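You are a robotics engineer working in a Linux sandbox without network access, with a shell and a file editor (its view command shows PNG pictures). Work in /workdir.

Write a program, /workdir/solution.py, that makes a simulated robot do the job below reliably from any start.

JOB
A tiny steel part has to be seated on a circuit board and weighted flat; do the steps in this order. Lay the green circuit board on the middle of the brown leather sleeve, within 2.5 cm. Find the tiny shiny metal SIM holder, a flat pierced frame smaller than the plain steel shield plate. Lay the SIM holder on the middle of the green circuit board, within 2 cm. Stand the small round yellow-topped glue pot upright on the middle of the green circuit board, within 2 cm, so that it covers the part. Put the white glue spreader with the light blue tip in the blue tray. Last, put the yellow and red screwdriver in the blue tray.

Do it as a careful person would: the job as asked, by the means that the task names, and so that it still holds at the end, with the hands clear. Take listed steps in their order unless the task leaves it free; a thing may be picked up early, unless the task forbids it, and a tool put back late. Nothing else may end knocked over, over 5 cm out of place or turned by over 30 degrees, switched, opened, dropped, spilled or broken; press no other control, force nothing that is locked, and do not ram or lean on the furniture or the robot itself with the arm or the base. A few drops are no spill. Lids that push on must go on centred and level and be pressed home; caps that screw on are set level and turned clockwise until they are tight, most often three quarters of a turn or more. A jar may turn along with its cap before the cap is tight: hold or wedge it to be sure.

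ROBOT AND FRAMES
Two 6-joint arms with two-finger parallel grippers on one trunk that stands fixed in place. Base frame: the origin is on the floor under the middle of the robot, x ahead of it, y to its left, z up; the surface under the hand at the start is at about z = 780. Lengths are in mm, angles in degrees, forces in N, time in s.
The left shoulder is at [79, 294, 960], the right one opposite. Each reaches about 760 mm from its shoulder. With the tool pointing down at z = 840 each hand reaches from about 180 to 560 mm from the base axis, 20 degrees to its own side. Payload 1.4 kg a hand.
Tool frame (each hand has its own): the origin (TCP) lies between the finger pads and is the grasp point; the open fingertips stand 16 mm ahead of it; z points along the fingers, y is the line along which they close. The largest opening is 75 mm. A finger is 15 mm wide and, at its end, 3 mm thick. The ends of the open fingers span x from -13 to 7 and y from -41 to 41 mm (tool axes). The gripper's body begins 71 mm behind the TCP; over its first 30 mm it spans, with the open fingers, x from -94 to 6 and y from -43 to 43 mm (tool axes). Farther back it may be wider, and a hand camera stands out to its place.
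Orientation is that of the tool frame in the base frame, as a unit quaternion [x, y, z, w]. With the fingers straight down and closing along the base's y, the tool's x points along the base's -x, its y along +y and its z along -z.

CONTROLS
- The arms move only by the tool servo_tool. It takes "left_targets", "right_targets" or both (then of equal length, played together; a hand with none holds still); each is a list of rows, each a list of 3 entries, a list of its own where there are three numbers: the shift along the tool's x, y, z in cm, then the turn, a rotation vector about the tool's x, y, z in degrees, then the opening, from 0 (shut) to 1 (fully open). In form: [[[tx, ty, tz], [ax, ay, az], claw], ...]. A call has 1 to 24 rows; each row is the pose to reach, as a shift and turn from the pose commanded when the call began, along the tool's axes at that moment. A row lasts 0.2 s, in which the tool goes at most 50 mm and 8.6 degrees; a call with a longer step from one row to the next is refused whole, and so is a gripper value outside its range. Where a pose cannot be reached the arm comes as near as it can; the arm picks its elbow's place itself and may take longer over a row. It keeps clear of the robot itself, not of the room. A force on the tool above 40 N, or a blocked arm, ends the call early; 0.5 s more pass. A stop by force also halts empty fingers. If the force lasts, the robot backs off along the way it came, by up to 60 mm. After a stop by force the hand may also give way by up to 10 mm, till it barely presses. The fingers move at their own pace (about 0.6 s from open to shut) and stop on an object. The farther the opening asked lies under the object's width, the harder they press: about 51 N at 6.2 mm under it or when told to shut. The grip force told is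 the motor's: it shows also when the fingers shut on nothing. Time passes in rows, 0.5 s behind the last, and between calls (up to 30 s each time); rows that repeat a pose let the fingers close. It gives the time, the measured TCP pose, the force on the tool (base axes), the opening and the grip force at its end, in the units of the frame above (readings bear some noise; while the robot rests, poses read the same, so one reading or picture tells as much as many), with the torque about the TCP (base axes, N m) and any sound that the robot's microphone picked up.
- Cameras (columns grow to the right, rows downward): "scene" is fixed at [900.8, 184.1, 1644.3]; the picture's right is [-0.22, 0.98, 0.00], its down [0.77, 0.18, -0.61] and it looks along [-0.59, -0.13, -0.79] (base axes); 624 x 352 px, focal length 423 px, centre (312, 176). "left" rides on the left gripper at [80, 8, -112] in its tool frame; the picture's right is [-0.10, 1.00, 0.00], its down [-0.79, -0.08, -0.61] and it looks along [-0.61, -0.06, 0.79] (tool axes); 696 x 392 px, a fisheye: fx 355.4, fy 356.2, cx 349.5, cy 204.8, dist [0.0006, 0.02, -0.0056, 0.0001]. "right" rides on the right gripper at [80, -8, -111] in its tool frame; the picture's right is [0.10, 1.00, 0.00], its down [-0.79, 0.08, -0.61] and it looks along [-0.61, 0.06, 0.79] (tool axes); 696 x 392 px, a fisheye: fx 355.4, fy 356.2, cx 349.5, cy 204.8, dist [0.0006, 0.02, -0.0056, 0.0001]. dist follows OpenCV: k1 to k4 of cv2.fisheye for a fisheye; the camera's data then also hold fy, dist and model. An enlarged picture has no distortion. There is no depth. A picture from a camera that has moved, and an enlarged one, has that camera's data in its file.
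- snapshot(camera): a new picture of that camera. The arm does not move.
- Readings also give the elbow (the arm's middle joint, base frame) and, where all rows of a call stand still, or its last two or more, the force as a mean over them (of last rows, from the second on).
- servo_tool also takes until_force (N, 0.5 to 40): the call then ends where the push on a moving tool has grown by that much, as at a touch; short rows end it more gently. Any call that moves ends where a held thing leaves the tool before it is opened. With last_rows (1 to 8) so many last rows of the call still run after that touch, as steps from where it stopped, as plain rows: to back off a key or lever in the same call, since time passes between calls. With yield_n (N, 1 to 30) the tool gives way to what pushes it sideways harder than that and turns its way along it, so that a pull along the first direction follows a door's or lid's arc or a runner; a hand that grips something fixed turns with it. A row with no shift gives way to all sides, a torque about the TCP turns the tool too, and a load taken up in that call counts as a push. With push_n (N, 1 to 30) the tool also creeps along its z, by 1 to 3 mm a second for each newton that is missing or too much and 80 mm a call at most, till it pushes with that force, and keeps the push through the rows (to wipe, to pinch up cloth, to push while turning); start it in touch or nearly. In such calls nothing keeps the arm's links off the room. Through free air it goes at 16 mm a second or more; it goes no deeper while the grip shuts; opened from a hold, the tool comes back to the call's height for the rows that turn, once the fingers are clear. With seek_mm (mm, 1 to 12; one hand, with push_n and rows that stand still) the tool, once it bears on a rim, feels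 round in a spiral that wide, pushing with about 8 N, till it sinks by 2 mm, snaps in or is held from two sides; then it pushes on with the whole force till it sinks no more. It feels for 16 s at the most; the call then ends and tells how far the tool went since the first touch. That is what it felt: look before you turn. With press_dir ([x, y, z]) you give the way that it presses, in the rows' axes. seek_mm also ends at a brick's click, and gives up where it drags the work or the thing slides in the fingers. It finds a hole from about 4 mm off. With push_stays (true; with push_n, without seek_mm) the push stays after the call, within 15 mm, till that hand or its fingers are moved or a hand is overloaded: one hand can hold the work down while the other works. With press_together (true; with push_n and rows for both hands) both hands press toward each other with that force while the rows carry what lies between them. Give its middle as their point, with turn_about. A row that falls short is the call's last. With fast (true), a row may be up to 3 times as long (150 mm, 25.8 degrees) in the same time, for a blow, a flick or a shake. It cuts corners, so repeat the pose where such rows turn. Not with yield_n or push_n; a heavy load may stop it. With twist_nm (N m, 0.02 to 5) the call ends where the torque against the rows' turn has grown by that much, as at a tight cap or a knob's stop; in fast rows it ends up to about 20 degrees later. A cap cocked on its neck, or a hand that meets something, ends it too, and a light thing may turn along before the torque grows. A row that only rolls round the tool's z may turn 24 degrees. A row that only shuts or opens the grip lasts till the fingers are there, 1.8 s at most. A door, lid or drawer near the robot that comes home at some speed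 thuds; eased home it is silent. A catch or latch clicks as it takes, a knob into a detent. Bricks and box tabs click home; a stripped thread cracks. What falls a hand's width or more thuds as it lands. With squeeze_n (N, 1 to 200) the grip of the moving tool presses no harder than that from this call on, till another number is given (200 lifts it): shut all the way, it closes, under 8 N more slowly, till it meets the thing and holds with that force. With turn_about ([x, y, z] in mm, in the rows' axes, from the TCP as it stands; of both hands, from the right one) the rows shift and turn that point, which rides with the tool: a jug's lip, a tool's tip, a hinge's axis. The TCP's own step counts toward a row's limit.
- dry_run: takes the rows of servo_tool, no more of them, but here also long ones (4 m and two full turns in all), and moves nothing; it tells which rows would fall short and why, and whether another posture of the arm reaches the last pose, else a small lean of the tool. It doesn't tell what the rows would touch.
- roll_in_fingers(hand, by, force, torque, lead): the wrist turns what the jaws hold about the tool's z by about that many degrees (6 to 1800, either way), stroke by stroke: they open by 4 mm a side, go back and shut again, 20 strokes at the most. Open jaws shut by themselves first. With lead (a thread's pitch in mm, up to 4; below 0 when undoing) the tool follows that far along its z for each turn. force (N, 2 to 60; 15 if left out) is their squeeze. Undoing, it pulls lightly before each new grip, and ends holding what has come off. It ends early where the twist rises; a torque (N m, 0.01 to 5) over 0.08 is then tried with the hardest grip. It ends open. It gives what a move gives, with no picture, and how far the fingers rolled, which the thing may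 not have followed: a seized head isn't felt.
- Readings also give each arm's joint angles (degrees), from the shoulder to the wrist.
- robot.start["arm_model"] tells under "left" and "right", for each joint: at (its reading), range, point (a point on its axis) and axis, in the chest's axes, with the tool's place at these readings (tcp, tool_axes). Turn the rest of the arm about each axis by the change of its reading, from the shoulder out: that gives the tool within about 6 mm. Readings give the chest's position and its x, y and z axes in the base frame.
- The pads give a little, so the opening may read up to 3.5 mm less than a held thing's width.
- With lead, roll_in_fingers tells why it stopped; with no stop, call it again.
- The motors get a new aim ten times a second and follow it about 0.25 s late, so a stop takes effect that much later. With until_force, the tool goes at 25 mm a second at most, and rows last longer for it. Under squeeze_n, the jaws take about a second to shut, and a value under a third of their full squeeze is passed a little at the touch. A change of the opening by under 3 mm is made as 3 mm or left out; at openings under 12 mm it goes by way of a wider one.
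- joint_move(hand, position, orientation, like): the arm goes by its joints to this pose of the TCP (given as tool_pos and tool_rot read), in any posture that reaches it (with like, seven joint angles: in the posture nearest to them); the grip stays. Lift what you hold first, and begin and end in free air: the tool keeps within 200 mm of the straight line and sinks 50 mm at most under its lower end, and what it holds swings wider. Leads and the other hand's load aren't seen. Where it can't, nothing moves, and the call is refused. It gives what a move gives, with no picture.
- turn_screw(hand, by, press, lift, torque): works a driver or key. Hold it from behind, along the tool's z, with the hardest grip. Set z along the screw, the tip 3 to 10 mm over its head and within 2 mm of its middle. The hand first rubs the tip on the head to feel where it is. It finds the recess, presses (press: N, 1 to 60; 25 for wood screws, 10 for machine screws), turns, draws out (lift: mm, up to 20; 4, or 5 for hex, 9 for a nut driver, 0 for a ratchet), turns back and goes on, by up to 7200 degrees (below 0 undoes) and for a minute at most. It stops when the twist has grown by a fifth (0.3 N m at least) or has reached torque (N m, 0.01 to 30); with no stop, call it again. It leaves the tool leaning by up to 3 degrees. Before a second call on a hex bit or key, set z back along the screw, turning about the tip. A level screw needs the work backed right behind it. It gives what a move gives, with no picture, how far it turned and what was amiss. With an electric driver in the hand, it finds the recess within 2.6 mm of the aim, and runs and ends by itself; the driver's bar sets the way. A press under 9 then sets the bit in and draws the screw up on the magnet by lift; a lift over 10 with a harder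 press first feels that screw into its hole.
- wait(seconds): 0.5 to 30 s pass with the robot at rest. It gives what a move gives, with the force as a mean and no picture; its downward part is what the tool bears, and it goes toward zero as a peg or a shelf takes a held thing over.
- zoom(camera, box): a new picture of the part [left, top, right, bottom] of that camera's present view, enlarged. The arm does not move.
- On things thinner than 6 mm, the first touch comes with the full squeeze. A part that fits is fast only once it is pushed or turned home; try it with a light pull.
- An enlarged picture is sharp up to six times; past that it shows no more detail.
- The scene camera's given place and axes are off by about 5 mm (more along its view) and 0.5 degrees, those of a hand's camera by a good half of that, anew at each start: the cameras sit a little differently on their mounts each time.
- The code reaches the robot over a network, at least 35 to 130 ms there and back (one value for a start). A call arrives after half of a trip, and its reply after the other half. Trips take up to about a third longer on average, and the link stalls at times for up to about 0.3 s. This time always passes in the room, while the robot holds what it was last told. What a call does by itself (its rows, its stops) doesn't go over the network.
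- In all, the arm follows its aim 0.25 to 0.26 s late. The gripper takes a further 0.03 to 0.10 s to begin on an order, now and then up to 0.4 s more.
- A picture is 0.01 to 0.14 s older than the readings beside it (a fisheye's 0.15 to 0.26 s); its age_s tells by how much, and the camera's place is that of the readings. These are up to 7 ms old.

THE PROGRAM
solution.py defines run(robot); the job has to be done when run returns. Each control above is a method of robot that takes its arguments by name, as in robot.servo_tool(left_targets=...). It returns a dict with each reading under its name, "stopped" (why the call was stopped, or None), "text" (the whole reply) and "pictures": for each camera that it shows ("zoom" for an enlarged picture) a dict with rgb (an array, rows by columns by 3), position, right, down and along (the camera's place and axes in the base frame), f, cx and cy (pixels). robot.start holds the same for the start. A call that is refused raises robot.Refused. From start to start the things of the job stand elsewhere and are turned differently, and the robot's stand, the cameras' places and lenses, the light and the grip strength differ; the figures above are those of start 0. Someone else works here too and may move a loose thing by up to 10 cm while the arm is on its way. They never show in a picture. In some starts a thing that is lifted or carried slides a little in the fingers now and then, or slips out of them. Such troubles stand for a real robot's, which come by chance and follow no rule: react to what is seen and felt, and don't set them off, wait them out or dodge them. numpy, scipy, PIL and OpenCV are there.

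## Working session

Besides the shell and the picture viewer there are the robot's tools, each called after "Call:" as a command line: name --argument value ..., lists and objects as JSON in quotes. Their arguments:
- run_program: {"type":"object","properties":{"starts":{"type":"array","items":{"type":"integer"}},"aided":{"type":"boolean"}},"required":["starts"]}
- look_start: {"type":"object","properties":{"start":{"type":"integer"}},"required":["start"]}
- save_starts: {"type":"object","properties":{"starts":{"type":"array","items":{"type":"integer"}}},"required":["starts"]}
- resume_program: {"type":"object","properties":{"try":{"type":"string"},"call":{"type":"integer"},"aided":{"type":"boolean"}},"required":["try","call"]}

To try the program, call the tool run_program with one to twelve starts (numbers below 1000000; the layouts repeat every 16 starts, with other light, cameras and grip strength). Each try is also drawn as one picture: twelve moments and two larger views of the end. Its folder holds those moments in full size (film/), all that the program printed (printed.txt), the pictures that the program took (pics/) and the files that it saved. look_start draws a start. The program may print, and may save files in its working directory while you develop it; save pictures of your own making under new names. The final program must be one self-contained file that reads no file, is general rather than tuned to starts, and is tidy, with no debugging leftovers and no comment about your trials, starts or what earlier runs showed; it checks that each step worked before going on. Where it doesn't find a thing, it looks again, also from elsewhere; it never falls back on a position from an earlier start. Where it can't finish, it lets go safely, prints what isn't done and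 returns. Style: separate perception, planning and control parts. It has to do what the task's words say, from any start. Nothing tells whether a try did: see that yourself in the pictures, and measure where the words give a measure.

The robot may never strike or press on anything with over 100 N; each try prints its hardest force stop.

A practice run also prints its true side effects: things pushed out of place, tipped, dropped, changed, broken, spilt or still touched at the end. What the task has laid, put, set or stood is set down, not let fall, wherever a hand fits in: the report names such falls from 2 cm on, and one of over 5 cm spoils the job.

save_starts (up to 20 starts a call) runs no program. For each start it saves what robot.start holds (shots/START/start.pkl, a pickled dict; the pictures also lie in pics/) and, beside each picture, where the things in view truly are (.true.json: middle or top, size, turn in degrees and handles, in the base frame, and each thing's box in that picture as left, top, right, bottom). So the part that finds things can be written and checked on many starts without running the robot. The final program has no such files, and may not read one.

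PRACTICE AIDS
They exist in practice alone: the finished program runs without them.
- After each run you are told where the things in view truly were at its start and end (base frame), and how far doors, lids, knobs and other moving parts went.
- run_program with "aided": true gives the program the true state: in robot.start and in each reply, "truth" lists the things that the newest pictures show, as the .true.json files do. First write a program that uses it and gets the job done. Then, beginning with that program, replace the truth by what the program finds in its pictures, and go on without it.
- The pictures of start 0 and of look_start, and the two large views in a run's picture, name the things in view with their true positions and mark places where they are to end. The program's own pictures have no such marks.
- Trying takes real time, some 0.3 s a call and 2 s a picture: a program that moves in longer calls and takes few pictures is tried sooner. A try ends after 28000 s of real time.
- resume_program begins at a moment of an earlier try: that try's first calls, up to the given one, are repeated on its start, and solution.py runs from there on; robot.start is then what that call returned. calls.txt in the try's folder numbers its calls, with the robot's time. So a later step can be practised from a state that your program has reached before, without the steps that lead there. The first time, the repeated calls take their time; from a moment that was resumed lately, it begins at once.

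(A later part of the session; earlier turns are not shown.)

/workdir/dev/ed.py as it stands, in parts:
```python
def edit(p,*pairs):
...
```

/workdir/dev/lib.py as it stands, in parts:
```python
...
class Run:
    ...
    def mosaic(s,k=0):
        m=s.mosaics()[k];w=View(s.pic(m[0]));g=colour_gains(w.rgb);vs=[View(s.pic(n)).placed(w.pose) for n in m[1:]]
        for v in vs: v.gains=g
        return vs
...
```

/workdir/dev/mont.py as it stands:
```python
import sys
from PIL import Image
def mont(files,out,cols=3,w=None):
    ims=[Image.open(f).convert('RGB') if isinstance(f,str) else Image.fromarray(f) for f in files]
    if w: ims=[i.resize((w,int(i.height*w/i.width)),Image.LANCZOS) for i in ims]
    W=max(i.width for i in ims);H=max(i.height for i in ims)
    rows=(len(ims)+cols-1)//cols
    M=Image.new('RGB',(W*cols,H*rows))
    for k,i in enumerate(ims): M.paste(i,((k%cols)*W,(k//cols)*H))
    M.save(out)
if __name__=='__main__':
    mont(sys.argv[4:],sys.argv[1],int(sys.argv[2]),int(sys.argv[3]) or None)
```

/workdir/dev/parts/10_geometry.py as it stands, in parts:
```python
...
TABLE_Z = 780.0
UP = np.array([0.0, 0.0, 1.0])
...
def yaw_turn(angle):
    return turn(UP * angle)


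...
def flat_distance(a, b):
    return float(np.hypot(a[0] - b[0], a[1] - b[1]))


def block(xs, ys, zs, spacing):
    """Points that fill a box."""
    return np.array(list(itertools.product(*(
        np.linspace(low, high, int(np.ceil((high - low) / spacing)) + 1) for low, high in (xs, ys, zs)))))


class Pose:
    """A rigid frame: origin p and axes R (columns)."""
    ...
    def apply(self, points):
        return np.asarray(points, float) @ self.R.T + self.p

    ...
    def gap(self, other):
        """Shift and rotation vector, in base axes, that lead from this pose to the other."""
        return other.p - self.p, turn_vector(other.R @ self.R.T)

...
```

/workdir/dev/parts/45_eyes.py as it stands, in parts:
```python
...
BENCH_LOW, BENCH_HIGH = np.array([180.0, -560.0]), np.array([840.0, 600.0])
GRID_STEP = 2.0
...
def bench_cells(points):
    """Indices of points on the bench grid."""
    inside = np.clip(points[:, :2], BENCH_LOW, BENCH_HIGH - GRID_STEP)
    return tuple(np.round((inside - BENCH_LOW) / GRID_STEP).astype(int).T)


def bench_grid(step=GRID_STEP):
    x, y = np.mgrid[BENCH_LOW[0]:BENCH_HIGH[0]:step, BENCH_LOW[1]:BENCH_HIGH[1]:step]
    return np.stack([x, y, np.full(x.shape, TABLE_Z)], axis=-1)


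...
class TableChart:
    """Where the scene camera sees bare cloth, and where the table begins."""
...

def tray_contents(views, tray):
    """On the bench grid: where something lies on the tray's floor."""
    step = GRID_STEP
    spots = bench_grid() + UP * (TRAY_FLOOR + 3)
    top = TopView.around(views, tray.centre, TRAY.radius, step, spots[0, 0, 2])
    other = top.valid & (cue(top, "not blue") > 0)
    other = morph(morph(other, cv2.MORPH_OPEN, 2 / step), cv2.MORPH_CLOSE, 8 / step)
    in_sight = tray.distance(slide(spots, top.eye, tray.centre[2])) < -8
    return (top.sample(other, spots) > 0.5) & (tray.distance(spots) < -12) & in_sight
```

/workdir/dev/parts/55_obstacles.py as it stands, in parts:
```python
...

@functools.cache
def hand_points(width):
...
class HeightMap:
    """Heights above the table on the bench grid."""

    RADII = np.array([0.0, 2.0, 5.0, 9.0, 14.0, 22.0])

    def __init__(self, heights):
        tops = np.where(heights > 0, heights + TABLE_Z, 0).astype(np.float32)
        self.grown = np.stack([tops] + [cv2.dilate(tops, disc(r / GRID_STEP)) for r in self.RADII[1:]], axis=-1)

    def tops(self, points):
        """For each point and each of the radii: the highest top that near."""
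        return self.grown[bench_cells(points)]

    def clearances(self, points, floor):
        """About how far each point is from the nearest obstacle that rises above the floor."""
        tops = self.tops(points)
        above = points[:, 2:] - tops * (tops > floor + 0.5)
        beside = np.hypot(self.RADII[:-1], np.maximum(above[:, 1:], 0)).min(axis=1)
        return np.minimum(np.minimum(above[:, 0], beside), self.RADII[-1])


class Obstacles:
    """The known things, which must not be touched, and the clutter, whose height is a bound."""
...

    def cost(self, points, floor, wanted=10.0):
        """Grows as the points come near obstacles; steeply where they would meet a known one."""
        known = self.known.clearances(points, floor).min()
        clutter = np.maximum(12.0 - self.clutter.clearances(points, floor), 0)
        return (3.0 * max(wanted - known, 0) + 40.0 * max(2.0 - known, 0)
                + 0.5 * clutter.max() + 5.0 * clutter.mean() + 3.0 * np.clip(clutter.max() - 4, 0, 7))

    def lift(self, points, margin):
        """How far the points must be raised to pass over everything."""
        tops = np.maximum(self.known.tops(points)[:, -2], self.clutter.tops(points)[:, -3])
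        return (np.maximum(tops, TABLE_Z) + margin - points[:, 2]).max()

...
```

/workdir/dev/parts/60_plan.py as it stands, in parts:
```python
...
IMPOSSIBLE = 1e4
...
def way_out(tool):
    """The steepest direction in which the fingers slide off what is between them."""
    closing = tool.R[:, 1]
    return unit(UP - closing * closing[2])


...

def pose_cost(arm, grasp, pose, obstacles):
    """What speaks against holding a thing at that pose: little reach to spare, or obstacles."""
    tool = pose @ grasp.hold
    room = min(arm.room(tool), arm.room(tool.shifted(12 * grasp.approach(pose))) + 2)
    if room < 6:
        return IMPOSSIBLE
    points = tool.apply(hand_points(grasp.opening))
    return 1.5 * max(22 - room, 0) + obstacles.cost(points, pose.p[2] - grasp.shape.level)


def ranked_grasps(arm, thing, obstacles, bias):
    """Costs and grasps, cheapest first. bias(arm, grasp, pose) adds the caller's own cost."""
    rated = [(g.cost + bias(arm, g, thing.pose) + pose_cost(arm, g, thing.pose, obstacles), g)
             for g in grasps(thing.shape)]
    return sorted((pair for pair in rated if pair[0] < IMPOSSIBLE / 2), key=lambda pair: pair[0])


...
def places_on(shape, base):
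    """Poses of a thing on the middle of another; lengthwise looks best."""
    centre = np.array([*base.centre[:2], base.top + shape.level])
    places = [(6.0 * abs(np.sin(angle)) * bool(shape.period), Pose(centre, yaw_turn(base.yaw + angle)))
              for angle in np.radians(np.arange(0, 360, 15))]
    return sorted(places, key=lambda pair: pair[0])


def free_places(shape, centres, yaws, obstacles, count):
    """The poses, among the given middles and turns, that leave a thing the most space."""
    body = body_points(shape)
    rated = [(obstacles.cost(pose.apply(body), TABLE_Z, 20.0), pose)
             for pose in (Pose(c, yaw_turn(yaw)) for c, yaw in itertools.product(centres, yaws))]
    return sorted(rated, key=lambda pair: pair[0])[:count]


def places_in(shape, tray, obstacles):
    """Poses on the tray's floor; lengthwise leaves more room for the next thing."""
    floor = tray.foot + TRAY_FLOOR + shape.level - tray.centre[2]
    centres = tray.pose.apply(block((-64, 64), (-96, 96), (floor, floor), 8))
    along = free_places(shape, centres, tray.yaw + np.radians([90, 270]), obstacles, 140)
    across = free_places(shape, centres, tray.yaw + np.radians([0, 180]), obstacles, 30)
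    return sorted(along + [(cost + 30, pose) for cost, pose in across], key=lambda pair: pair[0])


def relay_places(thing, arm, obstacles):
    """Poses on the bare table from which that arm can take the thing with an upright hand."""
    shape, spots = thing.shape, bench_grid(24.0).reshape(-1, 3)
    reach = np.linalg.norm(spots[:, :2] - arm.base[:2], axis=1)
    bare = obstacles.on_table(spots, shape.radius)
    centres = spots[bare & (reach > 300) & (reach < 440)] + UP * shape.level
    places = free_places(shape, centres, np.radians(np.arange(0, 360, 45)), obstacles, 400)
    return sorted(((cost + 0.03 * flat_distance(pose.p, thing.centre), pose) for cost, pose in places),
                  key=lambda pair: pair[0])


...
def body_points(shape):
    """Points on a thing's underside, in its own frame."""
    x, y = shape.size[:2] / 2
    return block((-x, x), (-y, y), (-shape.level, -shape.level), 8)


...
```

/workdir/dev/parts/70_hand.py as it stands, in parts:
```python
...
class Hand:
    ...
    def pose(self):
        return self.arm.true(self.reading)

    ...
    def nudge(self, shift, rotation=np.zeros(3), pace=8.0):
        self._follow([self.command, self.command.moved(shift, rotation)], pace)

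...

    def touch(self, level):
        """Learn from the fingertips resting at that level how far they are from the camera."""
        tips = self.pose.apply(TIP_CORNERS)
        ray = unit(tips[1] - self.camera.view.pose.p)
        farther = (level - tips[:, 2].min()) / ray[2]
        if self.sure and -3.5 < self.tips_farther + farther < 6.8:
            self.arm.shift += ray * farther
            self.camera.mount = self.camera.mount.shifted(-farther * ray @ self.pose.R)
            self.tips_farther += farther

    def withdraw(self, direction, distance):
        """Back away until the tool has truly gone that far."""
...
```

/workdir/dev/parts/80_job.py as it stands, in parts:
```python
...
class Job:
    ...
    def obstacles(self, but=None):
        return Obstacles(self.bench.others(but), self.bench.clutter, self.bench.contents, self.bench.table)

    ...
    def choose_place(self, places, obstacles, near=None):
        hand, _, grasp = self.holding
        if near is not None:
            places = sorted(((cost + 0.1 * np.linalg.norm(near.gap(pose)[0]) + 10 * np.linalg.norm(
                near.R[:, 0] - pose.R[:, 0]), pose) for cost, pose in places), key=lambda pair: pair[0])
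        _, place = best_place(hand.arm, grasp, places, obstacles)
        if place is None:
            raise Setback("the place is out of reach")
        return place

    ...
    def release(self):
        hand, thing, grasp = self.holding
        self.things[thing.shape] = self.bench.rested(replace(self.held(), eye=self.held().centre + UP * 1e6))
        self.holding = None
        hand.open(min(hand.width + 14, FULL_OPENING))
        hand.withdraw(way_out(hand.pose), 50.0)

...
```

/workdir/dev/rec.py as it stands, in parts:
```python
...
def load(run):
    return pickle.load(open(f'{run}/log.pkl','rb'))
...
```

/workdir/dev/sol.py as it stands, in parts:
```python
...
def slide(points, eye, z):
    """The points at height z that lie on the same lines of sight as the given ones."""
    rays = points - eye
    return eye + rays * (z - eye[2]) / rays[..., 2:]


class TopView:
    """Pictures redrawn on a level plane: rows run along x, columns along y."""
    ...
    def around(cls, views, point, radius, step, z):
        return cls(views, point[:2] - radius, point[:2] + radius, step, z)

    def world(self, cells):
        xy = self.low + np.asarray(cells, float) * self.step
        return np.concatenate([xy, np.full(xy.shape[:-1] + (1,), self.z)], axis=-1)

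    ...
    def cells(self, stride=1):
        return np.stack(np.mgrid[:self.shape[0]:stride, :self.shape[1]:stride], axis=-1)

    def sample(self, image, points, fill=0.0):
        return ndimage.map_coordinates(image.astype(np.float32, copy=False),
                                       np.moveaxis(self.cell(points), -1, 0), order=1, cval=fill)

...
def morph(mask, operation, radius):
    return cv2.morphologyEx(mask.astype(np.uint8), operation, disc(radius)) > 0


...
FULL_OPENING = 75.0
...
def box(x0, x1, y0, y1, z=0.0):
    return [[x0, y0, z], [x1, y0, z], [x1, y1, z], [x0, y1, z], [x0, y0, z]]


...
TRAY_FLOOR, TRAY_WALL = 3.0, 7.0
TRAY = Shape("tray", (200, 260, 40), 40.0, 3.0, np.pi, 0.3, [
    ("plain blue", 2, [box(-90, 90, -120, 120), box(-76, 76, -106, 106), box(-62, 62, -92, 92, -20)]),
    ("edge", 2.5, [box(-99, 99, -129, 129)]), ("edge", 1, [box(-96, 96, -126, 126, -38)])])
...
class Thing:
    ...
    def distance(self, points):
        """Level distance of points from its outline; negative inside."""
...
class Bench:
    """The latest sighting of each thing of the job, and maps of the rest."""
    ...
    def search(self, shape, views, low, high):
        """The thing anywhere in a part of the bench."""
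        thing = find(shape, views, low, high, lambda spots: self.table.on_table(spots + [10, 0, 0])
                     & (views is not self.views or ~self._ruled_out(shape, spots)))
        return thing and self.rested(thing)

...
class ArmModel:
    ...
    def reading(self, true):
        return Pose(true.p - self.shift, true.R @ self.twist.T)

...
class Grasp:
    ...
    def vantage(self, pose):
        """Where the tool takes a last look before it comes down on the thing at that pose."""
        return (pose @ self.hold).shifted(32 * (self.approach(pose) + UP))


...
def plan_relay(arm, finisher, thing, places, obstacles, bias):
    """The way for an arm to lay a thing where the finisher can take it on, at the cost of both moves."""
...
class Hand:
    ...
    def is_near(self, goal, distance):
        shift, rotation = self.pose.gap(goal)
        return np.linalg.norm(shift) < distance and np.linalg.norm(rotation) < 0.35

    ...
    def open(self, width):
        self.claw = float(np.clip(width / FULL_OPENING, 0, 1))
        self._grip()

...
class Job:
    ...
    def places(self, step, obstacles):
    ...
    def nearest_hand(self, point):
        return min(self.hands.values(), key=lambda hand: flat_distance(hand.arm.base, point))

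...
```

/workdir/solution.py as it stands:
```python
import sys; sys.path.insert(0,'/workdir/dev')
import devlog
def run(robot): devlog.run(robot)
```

View /tmp/a.png

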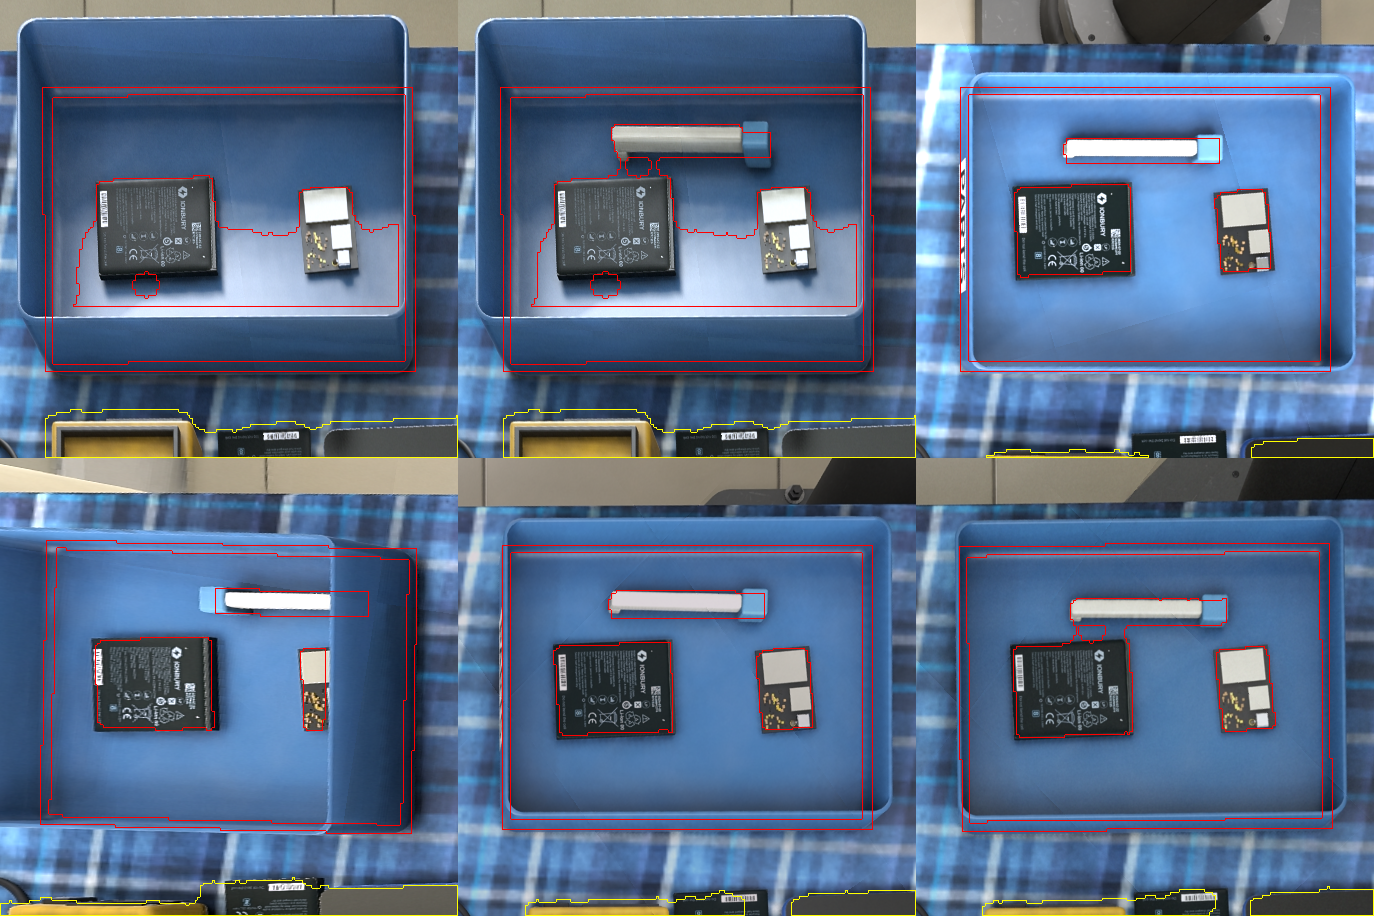

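```bash
cd /workdir; cat > /tmp/t.py <<'E'
import sys;sys.path.insert(0,'/workdir/dev')
from lib import *
for tag in ('016_start13','016_start33','016_start42','016_start34','016_start38'):
    r=Run(tag);last=None
    for n,k,a,x in r.calls:
        for t in x.get('truth',[]):
            if t['name']=='parts tray' and 'centre' in t and t['centre']!=last:
                last=t['centre'];print(tag,n,k,last,x.get('right_tool_pos'),x.get('right_grip_width'),x.get('right_contact_force'))
E
python /tmp/t.py
```

```text
016_start13 1 joint_move [420.0, -270.0, 800.0] [264.3, -70.9, 976.6] 75.0 [-0.8, -0.2, -0.2]
016_start13 335 servo_tool [418.0, -270.0, 800.0] [364.4, -269.6, 800.8] 23.4 [0.0, -0.4, 0.5]
016_start13 424 servo_tool [419.0, -270.0, 800.0] [490.3, -252.8, 809.4] 33.7 [0.4, -0.1, 1.0]
016_start13 427 servo_tool [418.0, -270.0, 800.0] [487.4, -253.0, 809.1] 33.8 [2.4, -0.2, -0.8]
016_start33 1 joint_move [420.0, -270.0, 800.0] [267.2, -56.1, 1007.8] 74.9 [0.2, -0.7, -0.2]
016_start33 352 servo_tool [419.0, -270.0, 800.0] [372.9, -259.0, 800.5] 23.0 [1.3, 0.5, 7.1]
016_start33 442 servo_tool [418.0, -270.0, 800.0] [489.8, -247.3, 808.3] 33.8 [-2.1, 0.6, 4.4]
016_start42 1 joint_move [370.0, -320.0, 800.0] [249.0, -108.3, 1026.0] 75.0 [0.8, -0.1, -0.6]
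016_start42 347 servo_tool [367.0, -320.0, 800.0] [315.5, -317.2, 800.8] 23.2 [0.3, 0.5, 1.1]
016_start42 421 servo_tool [368.0, -320.0, 800.0] [429.6, -303.5, 805.3] 21.5 [0.9, 1.8, 6.8]
016_start34 1 joint_move [420.0, -270.0, 800.0] [268.1, -54.2, 976.4] 75.0 [0.6, 0.5, 0.1]
016_start34 319 servo_tool [419.0, -269.0, 800.0] [370.0, -218.9, 797.6] 23.2 [-2.7, -0.4, 9.8]
016_start34 321 servo_tool [418.0, -269.0, 800.0] [369.7, -219.0, 798.1] 23.2 [0.3, 0.7, 4.1]
016_start38 1 joint_move [420.0, -270.0, 800.0] [262.5, -76.8, 976.4] 75.1 [0.6, -0.3, 0.2]
016_start38 305 servo_tool [423.0, -272.0, 800.0] [361.9, -206.4, 800.0] 22.9 [1.1, 0.6, 8.6]
```

```bash
cd /workdir; cat > dev/final.py <<'E'
import sys;sys.path.insert(0,'/workdir/dev')
from lib import *
for d in sorted(sum((glob.glob(f'/workdir/runs/{a}_*') for a in sys.argv[1:]),[])):
    calls,_=pickle.load(open(d+'/log.pkl','rb'));T={}
    for n,k,a,x in calls:
        for t in x.get('truth',[]):
            if 'centre' in t: T[t['name']]=(np.array(t['centre']),t.get('tilt'),n)
    g=lambda a,b:(T[a][0]-T[b][0])
    B,S,M,P='green circuit board','brown leather phone sleeve','sim holder','screen glue pot'
    print(os.path.basename(d),'board',g(B,S),'sim',g(M,B),T[M][1],'pot-sim',g(P,M),T[P][1])
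E
python dev/final.py 015 016;  awk '/done 1/{f=1} /done 3/{f=0} f' runs/016_start34/trace.txt | grep -v "confirm\|survey" | cut -c1-170| cut -d' ' -f1,3- | tail -52
```

```text
015_start13 board [ 0. -1.  4.] sim [153.   2.  -5.] 0 pot-sim [-184.  125.    5.] 0
015_start15 board [1. 3. 4.] sim [ 0. -2.  3.] 0 pot-sim [2. 2. 7.] 2
015_start5 board [ 2. -2.  4.] sim [-1.  1.  3.] 0 pot-sim [1. 0. 7.] 2
015_start9 board [-1.  1.  4.] sim [ 0. -1.  3.] 0 pot-sim [-1.  0.  7.] 2
016_start13 board [0. 0. 4.] sim [0. 1. 3.] 0 pot-sim [ 0. -2.  7.] 2
016_start33 board [0. 0. 4.] sim [ 0. -3.  3.] 0 pot-sim [-2.  2.  7.] 2
016_start34 board [1. 0. 4.] sim [1. 4. 3.] 0 pot-sim [1. 0. 7.] 2
016_start36 board [3. 0. 4.] sim [-1. -1.  3.] 0 pot-sim [0. 0. 7.] 2
016_start38 board [0. 4. 4.] sim [1. 0. 3.] 0 pot-sim [1. 1. 7.] 2
016_start40 board [-1.  1.  4.] sim [-2.  1.  3.] 0 pot-sim [1. 0. 7.] 2
016_start42 board [-1. -1.  4.] sim [-2. -1.  3.] 0 pot-sim [-1.  0.  7.] 2
016_start43 board [-2. -3.  4.] sim [-1.  1.  3.] 0 pot-sim [-1. -2.  7.] 2
111 see r16 holder [383.8  31.3 781. ] y21 s0.81 T[384  22 781] y22 t0 d[0.3 0.1 0. ]
111 plan left cost -22 relay False tilt 0 spin 0 w20 place [457.9 113.9 789. ]
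113 settle 1 err[-1.2  1.8  4.9] [-0.  -0.2  0.2] lag[-1.4  1.4  3.3]
115 look left True d[-0.3  6.9 -1.3] E[ 0.9 -1.7 -1. ]
116 see r16 holder [383.8  31.3 781. ] y21 s0.82 T[384  22 781] y22 t0 d[0. 0. 0.]
118 settle 2 err[ 1.2 -0.1  0.2] [-0.  -0.   0.1] lag[ 2.8 -0.2  5.6]
124 lower 6 err[-0.2  0.3  0. ] [-0.1  0.1 -0.2] p[368.9  26.1 796. ] lag[ 0.9  0.5 11.4] F[-2  2  4] w35.9 f0.1
126 look left True d[ 0.1  6.9 -1.2] E[ 0.9 -1.8 -1. ]
126 touch 1.0
127 see r16 holder [383.8  31.3 781. ] y21 s0.79 T[384  22 781] y22 t0 d[ 0. -0.  0.]
129 shut 2 p[370.1  24.2 795.6] lag[ 1.7 -1.4 11. ] F[-2  1  5] w19.6 f6.5
136 withdraw 7 p[369.8  23.9 818.6] lag[-3.2  1.9 -6.3] F[-1  1 -2] w19.6 f6.5
137 travel 1 p[455.5 102.5 836. ] lag[-2.5 -1.8  2.4] F[-3  1  1] w19.6 f6.9
139 look left True d[-2.1  4.4  0.3] E[-1.3 -0.  -1. ]
140 see r16 board [457.9 113.9 786. ] y91 s0.82 T[457 106 786] y91 t0 d[0. 0. 0.]
144 settle 4 err[-0.9  0.9 -1.8] [0.1 0.4 0. ] lag[-3.   1.2 -7.3]
146 settle 2 err[ 1.  -1.1  3.6] [-0.3 -0.4 -0.1] lag[ 0.1 -0.9  0.2]
148 look left True d[-1.   5.9  0.3] E[-1.3  0.2 -1. ]
149 see r12 holder [461.3 114.8 804.4] y-89 s0.52 T[459 108 804] y-88 t1 d[1.5 0.3 0. ]
152 lower 3 err[-0.6  1.   0.9] [0.1 0.1 0.2] p[455.8 130.  804.5] lag[-0.1  0.6  3.3] F[-3  2  0] w19.6 f7.2
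158 withdraw 5 p[455.2 130.3 846.9] lag[-1.7  2.8 -8. ] F[ 0  0 -2] w33.4 f0.0
160 look left True d[-0.3  7.   0.1] E[-1.3  0.3 -1.2]
161 see r16 holder [458.3 116.6 789. ] y-89 s0.49 T[456 109 789] y-88 t0 d[1.  1.6 0. ]
162 travel 1 p[220.8 426.5 979.4] lag[ 1.  -0.5 -0.7] F[ 1 -1  0] w75.0 f0.0
188 review ======== done 2
188 plan left cost 0 relay False tilt 0 spin 0 w42 place [458.2 115.9 802.5]
189 travel 1 p[478.9 301.5 870.9] lag[-0.  -0.3  6.9] F[-4  0  0] w75.0 f0.0
191 look left True d[3.6 8.1 0.5] E[-0.2 -1.5 -1.1]
192 see r16 pot [479.6 301.6 792.5] y0 s0.92 T[476 294 786] y-123 t0 d[ 1.3 -0.2  0. ]
192 plan left cost -22 relay False tilt 0 spin 0 w42 place [458.2 115.9 802.5]
197 settle 3 err[ 0.4 -0.5 -0.8] [0.  0.1 0.3] lag[3.  0.7 6. ]
199 look left True d[4.  8.3 0.2] E[-0.  -1.5 -1.1]
200 see r16 pot [479.8 301.6 792.5] y0 s0.93 T[476 294 786] y-123 t0 d[0.2 0.  0. ]
201 settle 1 err[-0.2 -0.2  0.5] [ 0.   0.3 -0. ] lag[2.6 0.6 6. ]
202 settle 1 err[-0.5 -0.   1.6] [ 0.2 -0.2 -0. ] lag[2.1 0.6 5.4]
204 look left True d[3.8 8.  0. ] E[-0.1 -1.5 -1.2]
205 see r16 pot [480.  301.6 792.5] y0 s0.93 T[476 294 786] y-123 t0 d[0.2 0.  0. ]
207 shut 2 p[478.3 301.4 798.1] lag[0.7 0.7 2.1] F[0 0 1] w40.7 f16.2
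212 withdraw 5 p[477.4 301.6 818.6] lag[-4.6  1.2 -9.4] F[ 0  0 -2] w40.7 f16.5
213 travel 1 p[458.4  93.8 840. ] lag[-0.1  1.2  1.9] F[-5  3  0] w40.7 f15.9
215 look left True d[-0.9  6.5  0.1] E[-1.3 -0.1 -1.2]
216 see r16 board [457.9 114.  786. ] y91 s0.79 T[457 106 786] y91 t0 d[0.1 0.1 0. ]
217 see r10 holder [458.3 116.5 789. ] y-89 s0.49 T[456 109 789] y-88 t0 d[ 0.  -0.1  0. ]
219 settle 2 err[ 0.5 -0.3 -1.6] [ 0.1  0.1 -0.1] lag[-1.2  0.1 -6.7]
220 settle 1 err[-0.   0.4  1.8] [ 0.1  0.1 -0.1] lag[-1.3  0.6 -5.6]
222 look left True d[-1.6  5.1  0. ] E[-1.3  0.2 -0.9]
223 see r12 pot [457.6 115.  816.3] y-89 s0.84 T[457 109 811] y147 t1 d[0. 0. 0.]
234 lower 11 err[ 1.3  0.1 -1.8] [ 0.2 -0.4 -0.1] p[459.5 117.7 806.3] lag[ 1.1  0.4 12.4] F[ 3 -1  4] w40.7 f16.5
241 withdraw 6 p[459.2 117.4 844.1] lag[-2.7  2.6 -8.8] F[-5  2 -2] w54.5 f0.1
244 look left True d[-1.3  5.6 -0.2] E[-1.2  0.2 -1. ]
245 see r16 pot [460.2 117.4 802.5] y0 s0.90 T[460 110 796] y148 t2 d[0.7 1.4 0. ]
246 travel 1 p[222.1 426.6 978.9] lag[ 3.3  1.  -0.9] F[3 2 1] w74.7 f0.1
```

```bash
cd /workdir; for d in runs/01[456]*; do echo $d $(grep -m1 " survey " $d/trace.txt | cut -d' ' -f4-) "|" $(grep " survey " $d/trace.txt | tail -1| cut -d' ' -f4-|tr -d 'a-z'); done; cat > /tmp/e.py <<'E'
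import sys;sys.path.insert(0,'/workdir/dev')
from ed import edit
edit('45_eyes.py',
(('def tray_contents',None),'''def tray_contents(views, tray):
    """On the bench grid: where something lies on the tray's floor, which itself has no sharp edges."""
    spots = bench_grid() + UP * (TRAY_FLOOR + 3)
    top = TopView.around(views, tray.centre, TRAY.radius, GRID_STEP, spots[0, 0, 2])
    floor = top.world(top.cells())
    in_sight = top.valid & (tray.distance(floor) < -14) & (tray.distance(slide(floor, top.eye, tray.centre[2])) < -9)
    slope = np.hypot(*np.gradient(np.log(top.rgb[..., 2] + 20.0)))
    other = ndimage.binary_fill_holes(morph(in_sight & (slope > 0.12), cv2.MORPH_CLOSE, 4))
    return top.sample(morph(other, cv2.MORPH_OPEN, 2), spots) > 0.75
'''))
edit('55_obstacles.py',
(('    def cost(self','    def lift'),'''    def cost(self, points, floor, wanted=12.0):
        """Grows as the points come near obstacles; steeply where they would meet a known one."""
        clearance = self.known.clearances(points, floor).min()
        short = max(wanted - clearance, 0)
        known = 1.5 * short + 0.15 * short ** 2 + 30.0 * max(2.0 - clearance, 0)
        near = np.maximum(12.0 - self.clutter.clearances(points, floor), 0)
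        clutter = 0.5 * near.max() + 5.0 * near.mean() + 3.0 * np.clip(near.max() - 4, 0, 7)
        return known + clutter + 4.0 * max(TABLE_Z - points[:, 2].min(), 0)

'''),
('RADII = np.array([0.0, 2.0, 5.0, 9.0, 14.0, 22.0])','RADII = np.array([0.0, 2.0, 4.0, 6.0, 8.0, 10.0, 14.0, 22.0])'))
edit('60_plan.py',
('''def free_places(shape, centres, yaws, obstacles, count):
    """The poses, among the given middles and turns, that leave a thing the most space."""
    body = body_points(shape)
    rated = [(obstacles.cost(pose.apply(body), TABLE_Z, 20.0), pose)
''','''def free_places(shape, centres, yaws, obstacles, space):
    """Costs and poses for the given middles and turns, by how much of that space they leave around."""
    body = body_points(shape)
    return [(obstacles.cost(pose.apply(body), TABLE_Z, space), pose)
'''),
('''             for pose in (Pose(c, yaw_turn(yaw)) for c, yaw in itertools.product(centres, yaws))]
    return sorted(rated, key=lambda pair: pair[0])[:count]
''','''            for pose in (Pose(c, yaw_turn(yaw)) for c, yaw in itertools.product(centres, yaws))]
'''),
(('    centres = tray.pose.apply(block','def relay_places'),'''    centres = tray.pose.apply(block((-60, 60), (-90, 90), (floor, floor), (4, 15, 1)))
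    along = free_places(shape, centres, tray.yaw + np.radians([90, 270]), obstacles, 12.0)
    across = free_places(shape, centres, tray.yaw + np.radians([0, 180]), obstacles, 12.0)
    return cheapest_first(cheapest_first(along)[:200] + [(cost + 30, pose) for cost, pose in cheapest_first(across)[:40]])


'''),
(('    places = free_places(shape, centres, np.radians(np.arange(0, 360, 45))','@functools.cache'),
'''    places = free_places(shape, centres, np.radians(np.arange(0, 360, 45)), obstacles, 20.0)
    return cheapest_first((cost + 0.03 * flat_distance(pose.p, thing.centre), pose) for cost, pose in places)[:400]


'''),
('    return sorted(places, key=lambda pair: pair[0])\n','    return cheapest_first(places)\n'),
('return sorted((pair for pair in rated if pair[0] < IMPOSSIBLE / 2), key=lambda pair: pair[0])','return cheapest_first(pair for pair in rated if pair[0] < IMPOSSIBLE / 2)'),
('def pose_cost(','''def cheapest_first(pairs):
    return sorted(pairs, key=lambda pair: pair[0])


def pose_cost('''),
)
edit('10_geometry.py',
('''    """Points that fill a box."""
    return np.array(list(itertools.product(*(
        np.linspace(low, high, int(np.ceil((high - low) / spacing)) + 1) for low, high in (xs, ys, zs)))))''',
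'''    """Points that fill a box, with one spacing or one for each axis."""
    lines = (np.linspace(low, high, int(np.ceil((high - low) / step)) + 1)
             for (low, high), step in zip((xs, ys, zs), np.broadcast_to(spacing, 3)))
    return np.array(list(itertools.product(*lines)))'''))
edit('55_obstacles.py',('self.known.tops(points)[:, -2], self.clutter.tops(points)[:, -3]','self.known.tops(points)[:, -2], self.clutter.tops(points)[:, -3]'))
edit('70_hand.py',
('''    def touch(self''','''    def ease(self):
        """Take the push off whatever the tool bears on."""
        push = self.reading.p[2] - self.command.p[2]
        if push > 6:
            self.nudge(UP * (push - 5))

    def touch(self'''))
edit('80_job.py',
('''        hand.open(min(hand.width + 14, FULL_OPENING))
        hand.withdraw(way_out(hand.pose), 50.0)''','''        hand.ease()
        hand.open(hand.width + 14)
        hand.withdraw(way_out(hand.pose), 58.0)'''),
('''            places = sorted(((cost + 0.1 * np.linalg.norm(near.gap(pose)[0]) + 10 * np.linalg.norm(
                near.R[:, 0] - pose.R[:, 0]), pose) for cost, pose in places), key=lambda pair: pair[0])''',
'''            places = cheapest_first((cost + 0.1 * np.linalg.norm(near.p - pose.p)
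                                     + 10 * np.linalg.norm(near.R[:, 0] - pose.R[:, 0]), pose) for cost, pose in places)'''))
E
python /tmp/e.py; dev/build.sh; cat > /tmp/t.py <<'E'
import sys;sys.path.insert(0,'/workdir/dev')
from replay import *
ims=[]
for tag,k in (('016_start43',0),('016_start43',-2),('016_start13',-2),('016_start38',-2),('016_start42',-2),('016_start33',-2),('016_start36',0),('014_start27',0)):
    r=Run(tag);v=r.mosaic(k);b=Bench(None);b.views=v;b.table=TableChart(v);t=b.search(TRAY,v,BENCH_LOW,BENCH_HIGH)
    top=TopView(b.views,t.centre-140,t.centre+140,.72,786)
    im=np.clip(top.rgb,0,255).astype(np.uint8)
    P=top.world(top.cells());c=bench_cells(P.reshape(-1,3));ct=tray_contents(v,t)
    ob=Obstacles([t],np.zeros(ct.shape),ct,b.table)
    kn=(ob.known.grown[...,0][c]>0).reshape(top.shape)
    cv2.drawContours(im,cv2.findContours(kn.astype(np.uint8),cv2.RETR_LIST,cv2.CHAIN_APPROX_NONE)[0],-1,(255,0,0),1)
    ims.append(im)
mont(ims,'/tmp/a.png',4,None)
E
python /tmp/t.py
```

```text
runs/014_start14 tray 0.50 sleeve 0.94 board 0.69 holder 0.66 pot 0.90 spread 0.77 screwd 0.96 | 0.42 0.93 0.61 -1.00 0.92 0.87 0.91
runs/014_start27 tray 0.46 sleeve 0.95 board 0.74 holder 0.78 pot 0.93 spread 0.79 screwd 0.96 | 0.46 0.94 0.52 -1.00 0.92 0.89 0.95
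runs/014_start3 tray 0.54 sleeve 0.95 board 0.78 holder 0.88 pot 0.93 spread 0.84 screwd 0.98 | 0.44 0.95 0.60 -1.00 0.91 0.83 0.93
runs/014_start7 tray 0.60 sleeve 0.94 board 0.53 holder 0.83 pot 0.90 spread 0.83 screwd 0.98 | 0.51 0.94 0.61 -1.00 0.87 0.85 0.96
runs/015_start13 tray 0.65 sleeve 0.94 board 0.84 holder 0.66 pot 0.93 spread 0.86 screwd 0.96 | 0.66 0.79 0.80 0.74 0.93 0.86 0.96
runs/015_start15 tray 0.61 sleeve 0.95 board 0.76 holder 0.77 pot 0.94 spread 0.83 screwd 0.98 | 0.43 0.94 0.77 -1.00 0.88 0.89 0.96
runs/015_start5 tray 0.64 sleeve 0.95 board 0.81 holder 0.87 pot 0.92 spread 0.83 screwd 0.97 | 0.55 0.91 0.79 -1.00 0.91 0.89 0.96
runs/015_start9 tray 0.57 sleeve 0.94 board 0.81 holder 0.58 pot 0.94 spread 0.88 screwd 0.94 | 0.44 0.90 0.84 -1.00 0.89 0.91 0.90
runs/016_start13 tray 0.65 sleeve 0.94 board 0.84 holder 0.66 pot 0.93 spread 0.86 screwd 0.96 | 0.57 0.89 0.77 -1.00 0.86 0.92 0.96
runs/016_start33 tray 0.67 sleeve 0.94 board 0.78 holder 0.80 pot 0.91 spread 0.85 screwd 0.97 | 0.59 0.90 0.77 -1.00 0.90 0.90 0.98
runs/016_start34 tray 0.58 sleeve 0.94 board 0.79 holder 0.78 pot 0.92 spread 0.84 screwd 0.97 | 0.52 0.87 0.79 -1.00 0.90 0.88 0.93
runs/016_start36 tray 0.57 sleeve 0.95 board 0.76 holder 0.74 pot 0.82 spread 0.86 screwd 0.97 | 0.45 0.91 0.81 -1.00 0.89 0.91 0.95
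runs/016_start38 tray 0.47 sleeve 0.93 board 0.78 holder 0.72 pot 0.95 spread 0.82 screwd 0.94 | 0.37 0.86 0.80 -1.00 0.89 0.76 0.84
runs/016_start40 tray 0.52 sleeve 0.94 board 0.82 holder 0.66 pot 0.94 spread 0.84 screwd 0.96 | 0.40 0.90 0.80 -1.00 0.87 0.89 0.92
runs/016_start42 tray 0.67 sleeve 0.95 board 0.81 holder 0.80 pot 0.91 spread 0.86 screwd 0.97 | 0.60 0.92 0.79 -1.00 0.91 0.90 0.97
runs/016_start43 tray 0.45 sleeve 0.95 board 0.79 holder 0.82 pot 0.92 spread 0.84 screwd 0.96 | 0.43 0.92 0.78 -1.00 0.89 0.85 0.90
```

View /tmp/a.png

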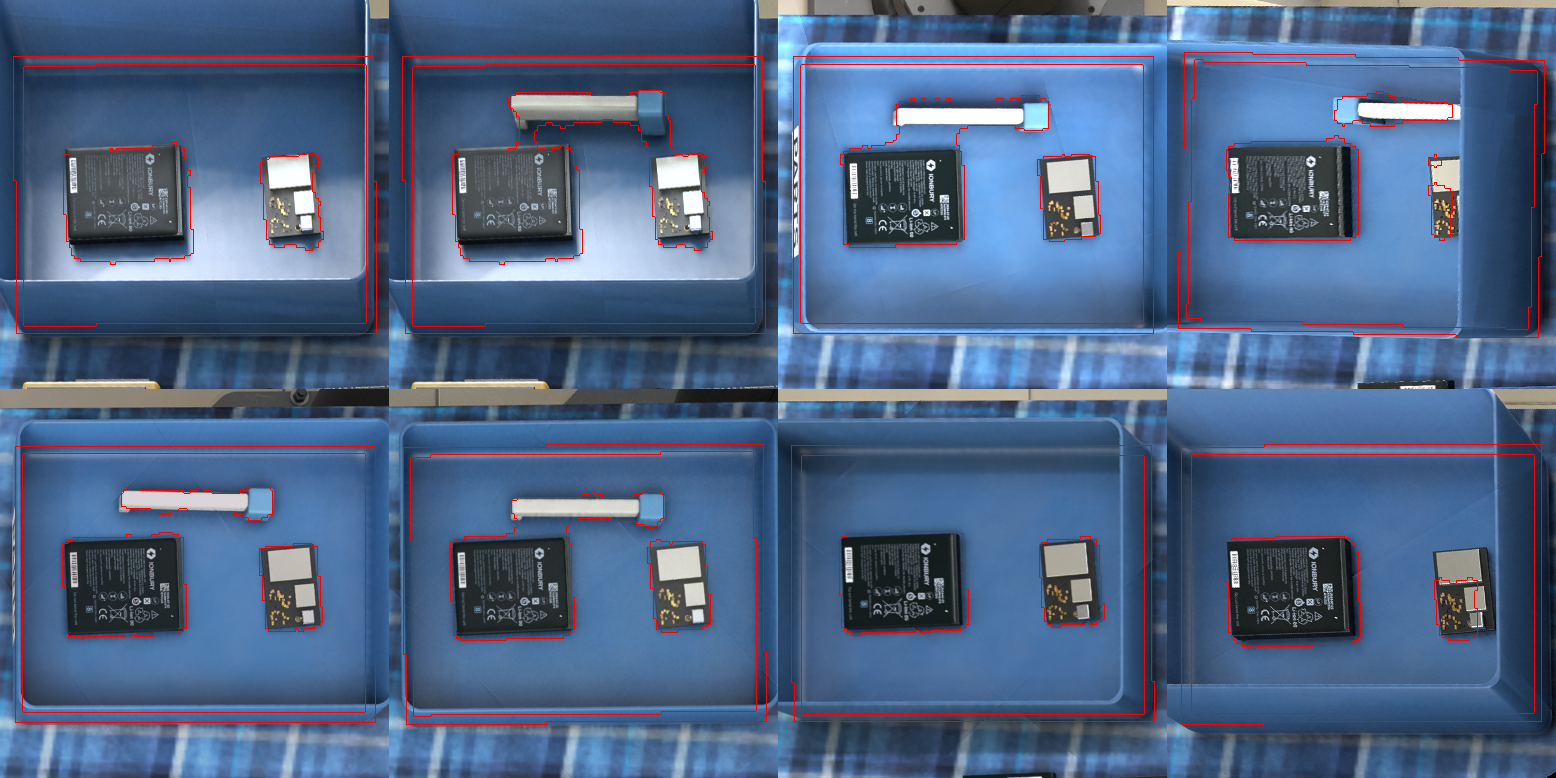

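```bash
cd /workdir; cat > dev/exp_force.py <<'E'
"""dev only: force the recovery paths"""
import sys; sys.path.insert(0,'/workdir/dev')
import numpy as np, sol, devlog
def run(robot):
    x=[t for t in robot.start['truth'] if 'sleeve' in t['name']][0]['centre'][0]
    mode={457:'hunt',415:'relay',433:'drop',351:'drop',507:'none'}[int(round(x))]
    print('mode',mode)
    if mode=='hunt':
        s0=sol.Bench.search;n0=sol.Bench._near_last
        sol.Bench.search=lambda b,sh,v,lo,hi:None if (v is b.views and sh in(sol.SIM,sol.BOARD,sol.SPREADER)) else s0(b,sh,v,lo,hi)
        sol.Bench._near_last=lambda b,sh:None if sh in(sol.SIM,sol.SPREADER) or (sh is sol.SCREWDRIVER and b.things[sh].foot<790) else n0(b,sh)
    if mode=='relay':
        p0=sol.Job.plan;a0=sol.Job.deliver;once=set()
        def plan(j,step,hand):
            if step.shape in once: return p0(j,step,hand)
            def bias(arm,g,pose): return -22*(hand is not None and hand.arm is arm and hand.is_near(g.vantage(pose),45))
            ob=j.obstacles(but=step.shape);fin=j.nearest_hand(j.things[step.base].centre).arm
            return min((sol.plan_relay(h.arm,fin,j.things[step.shape],j.places(step,ob),ob,bias) for h in j.hands.values()),key=lambda p:p.cost)
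        def deliver(j,h,step,p): once.add(step.shape);return a0(j,h,step,p)
        sol.Job.plan=plan;sol.Job.deliver=deliver
    if mode=='drop':
        c0=sol.Job.carry;once=set()
        def carry(j,tool,ob):
            h,t,g=j.holding
            if t.shape in once: return c0(j,tool,ob)
            once.add(t.shape);f0=h._play
            def play(cmds,**o):
                h._play=f0;k=int(len(cmds)*(.45 if x>400 else .25));f0(cmds[:k]);h.claw=min(1,(h.width+12)/75);f0(cmds[k:k+4]);h.claw=0;f0(cmds[k+4:k+5]*5)
            h._play=play;c0(j,tool,ob)
        sol.Job.carry=carry
    devlog.run(robot)
E
cp dev/exp_force.py solution.py
```

```text
(no output)
```

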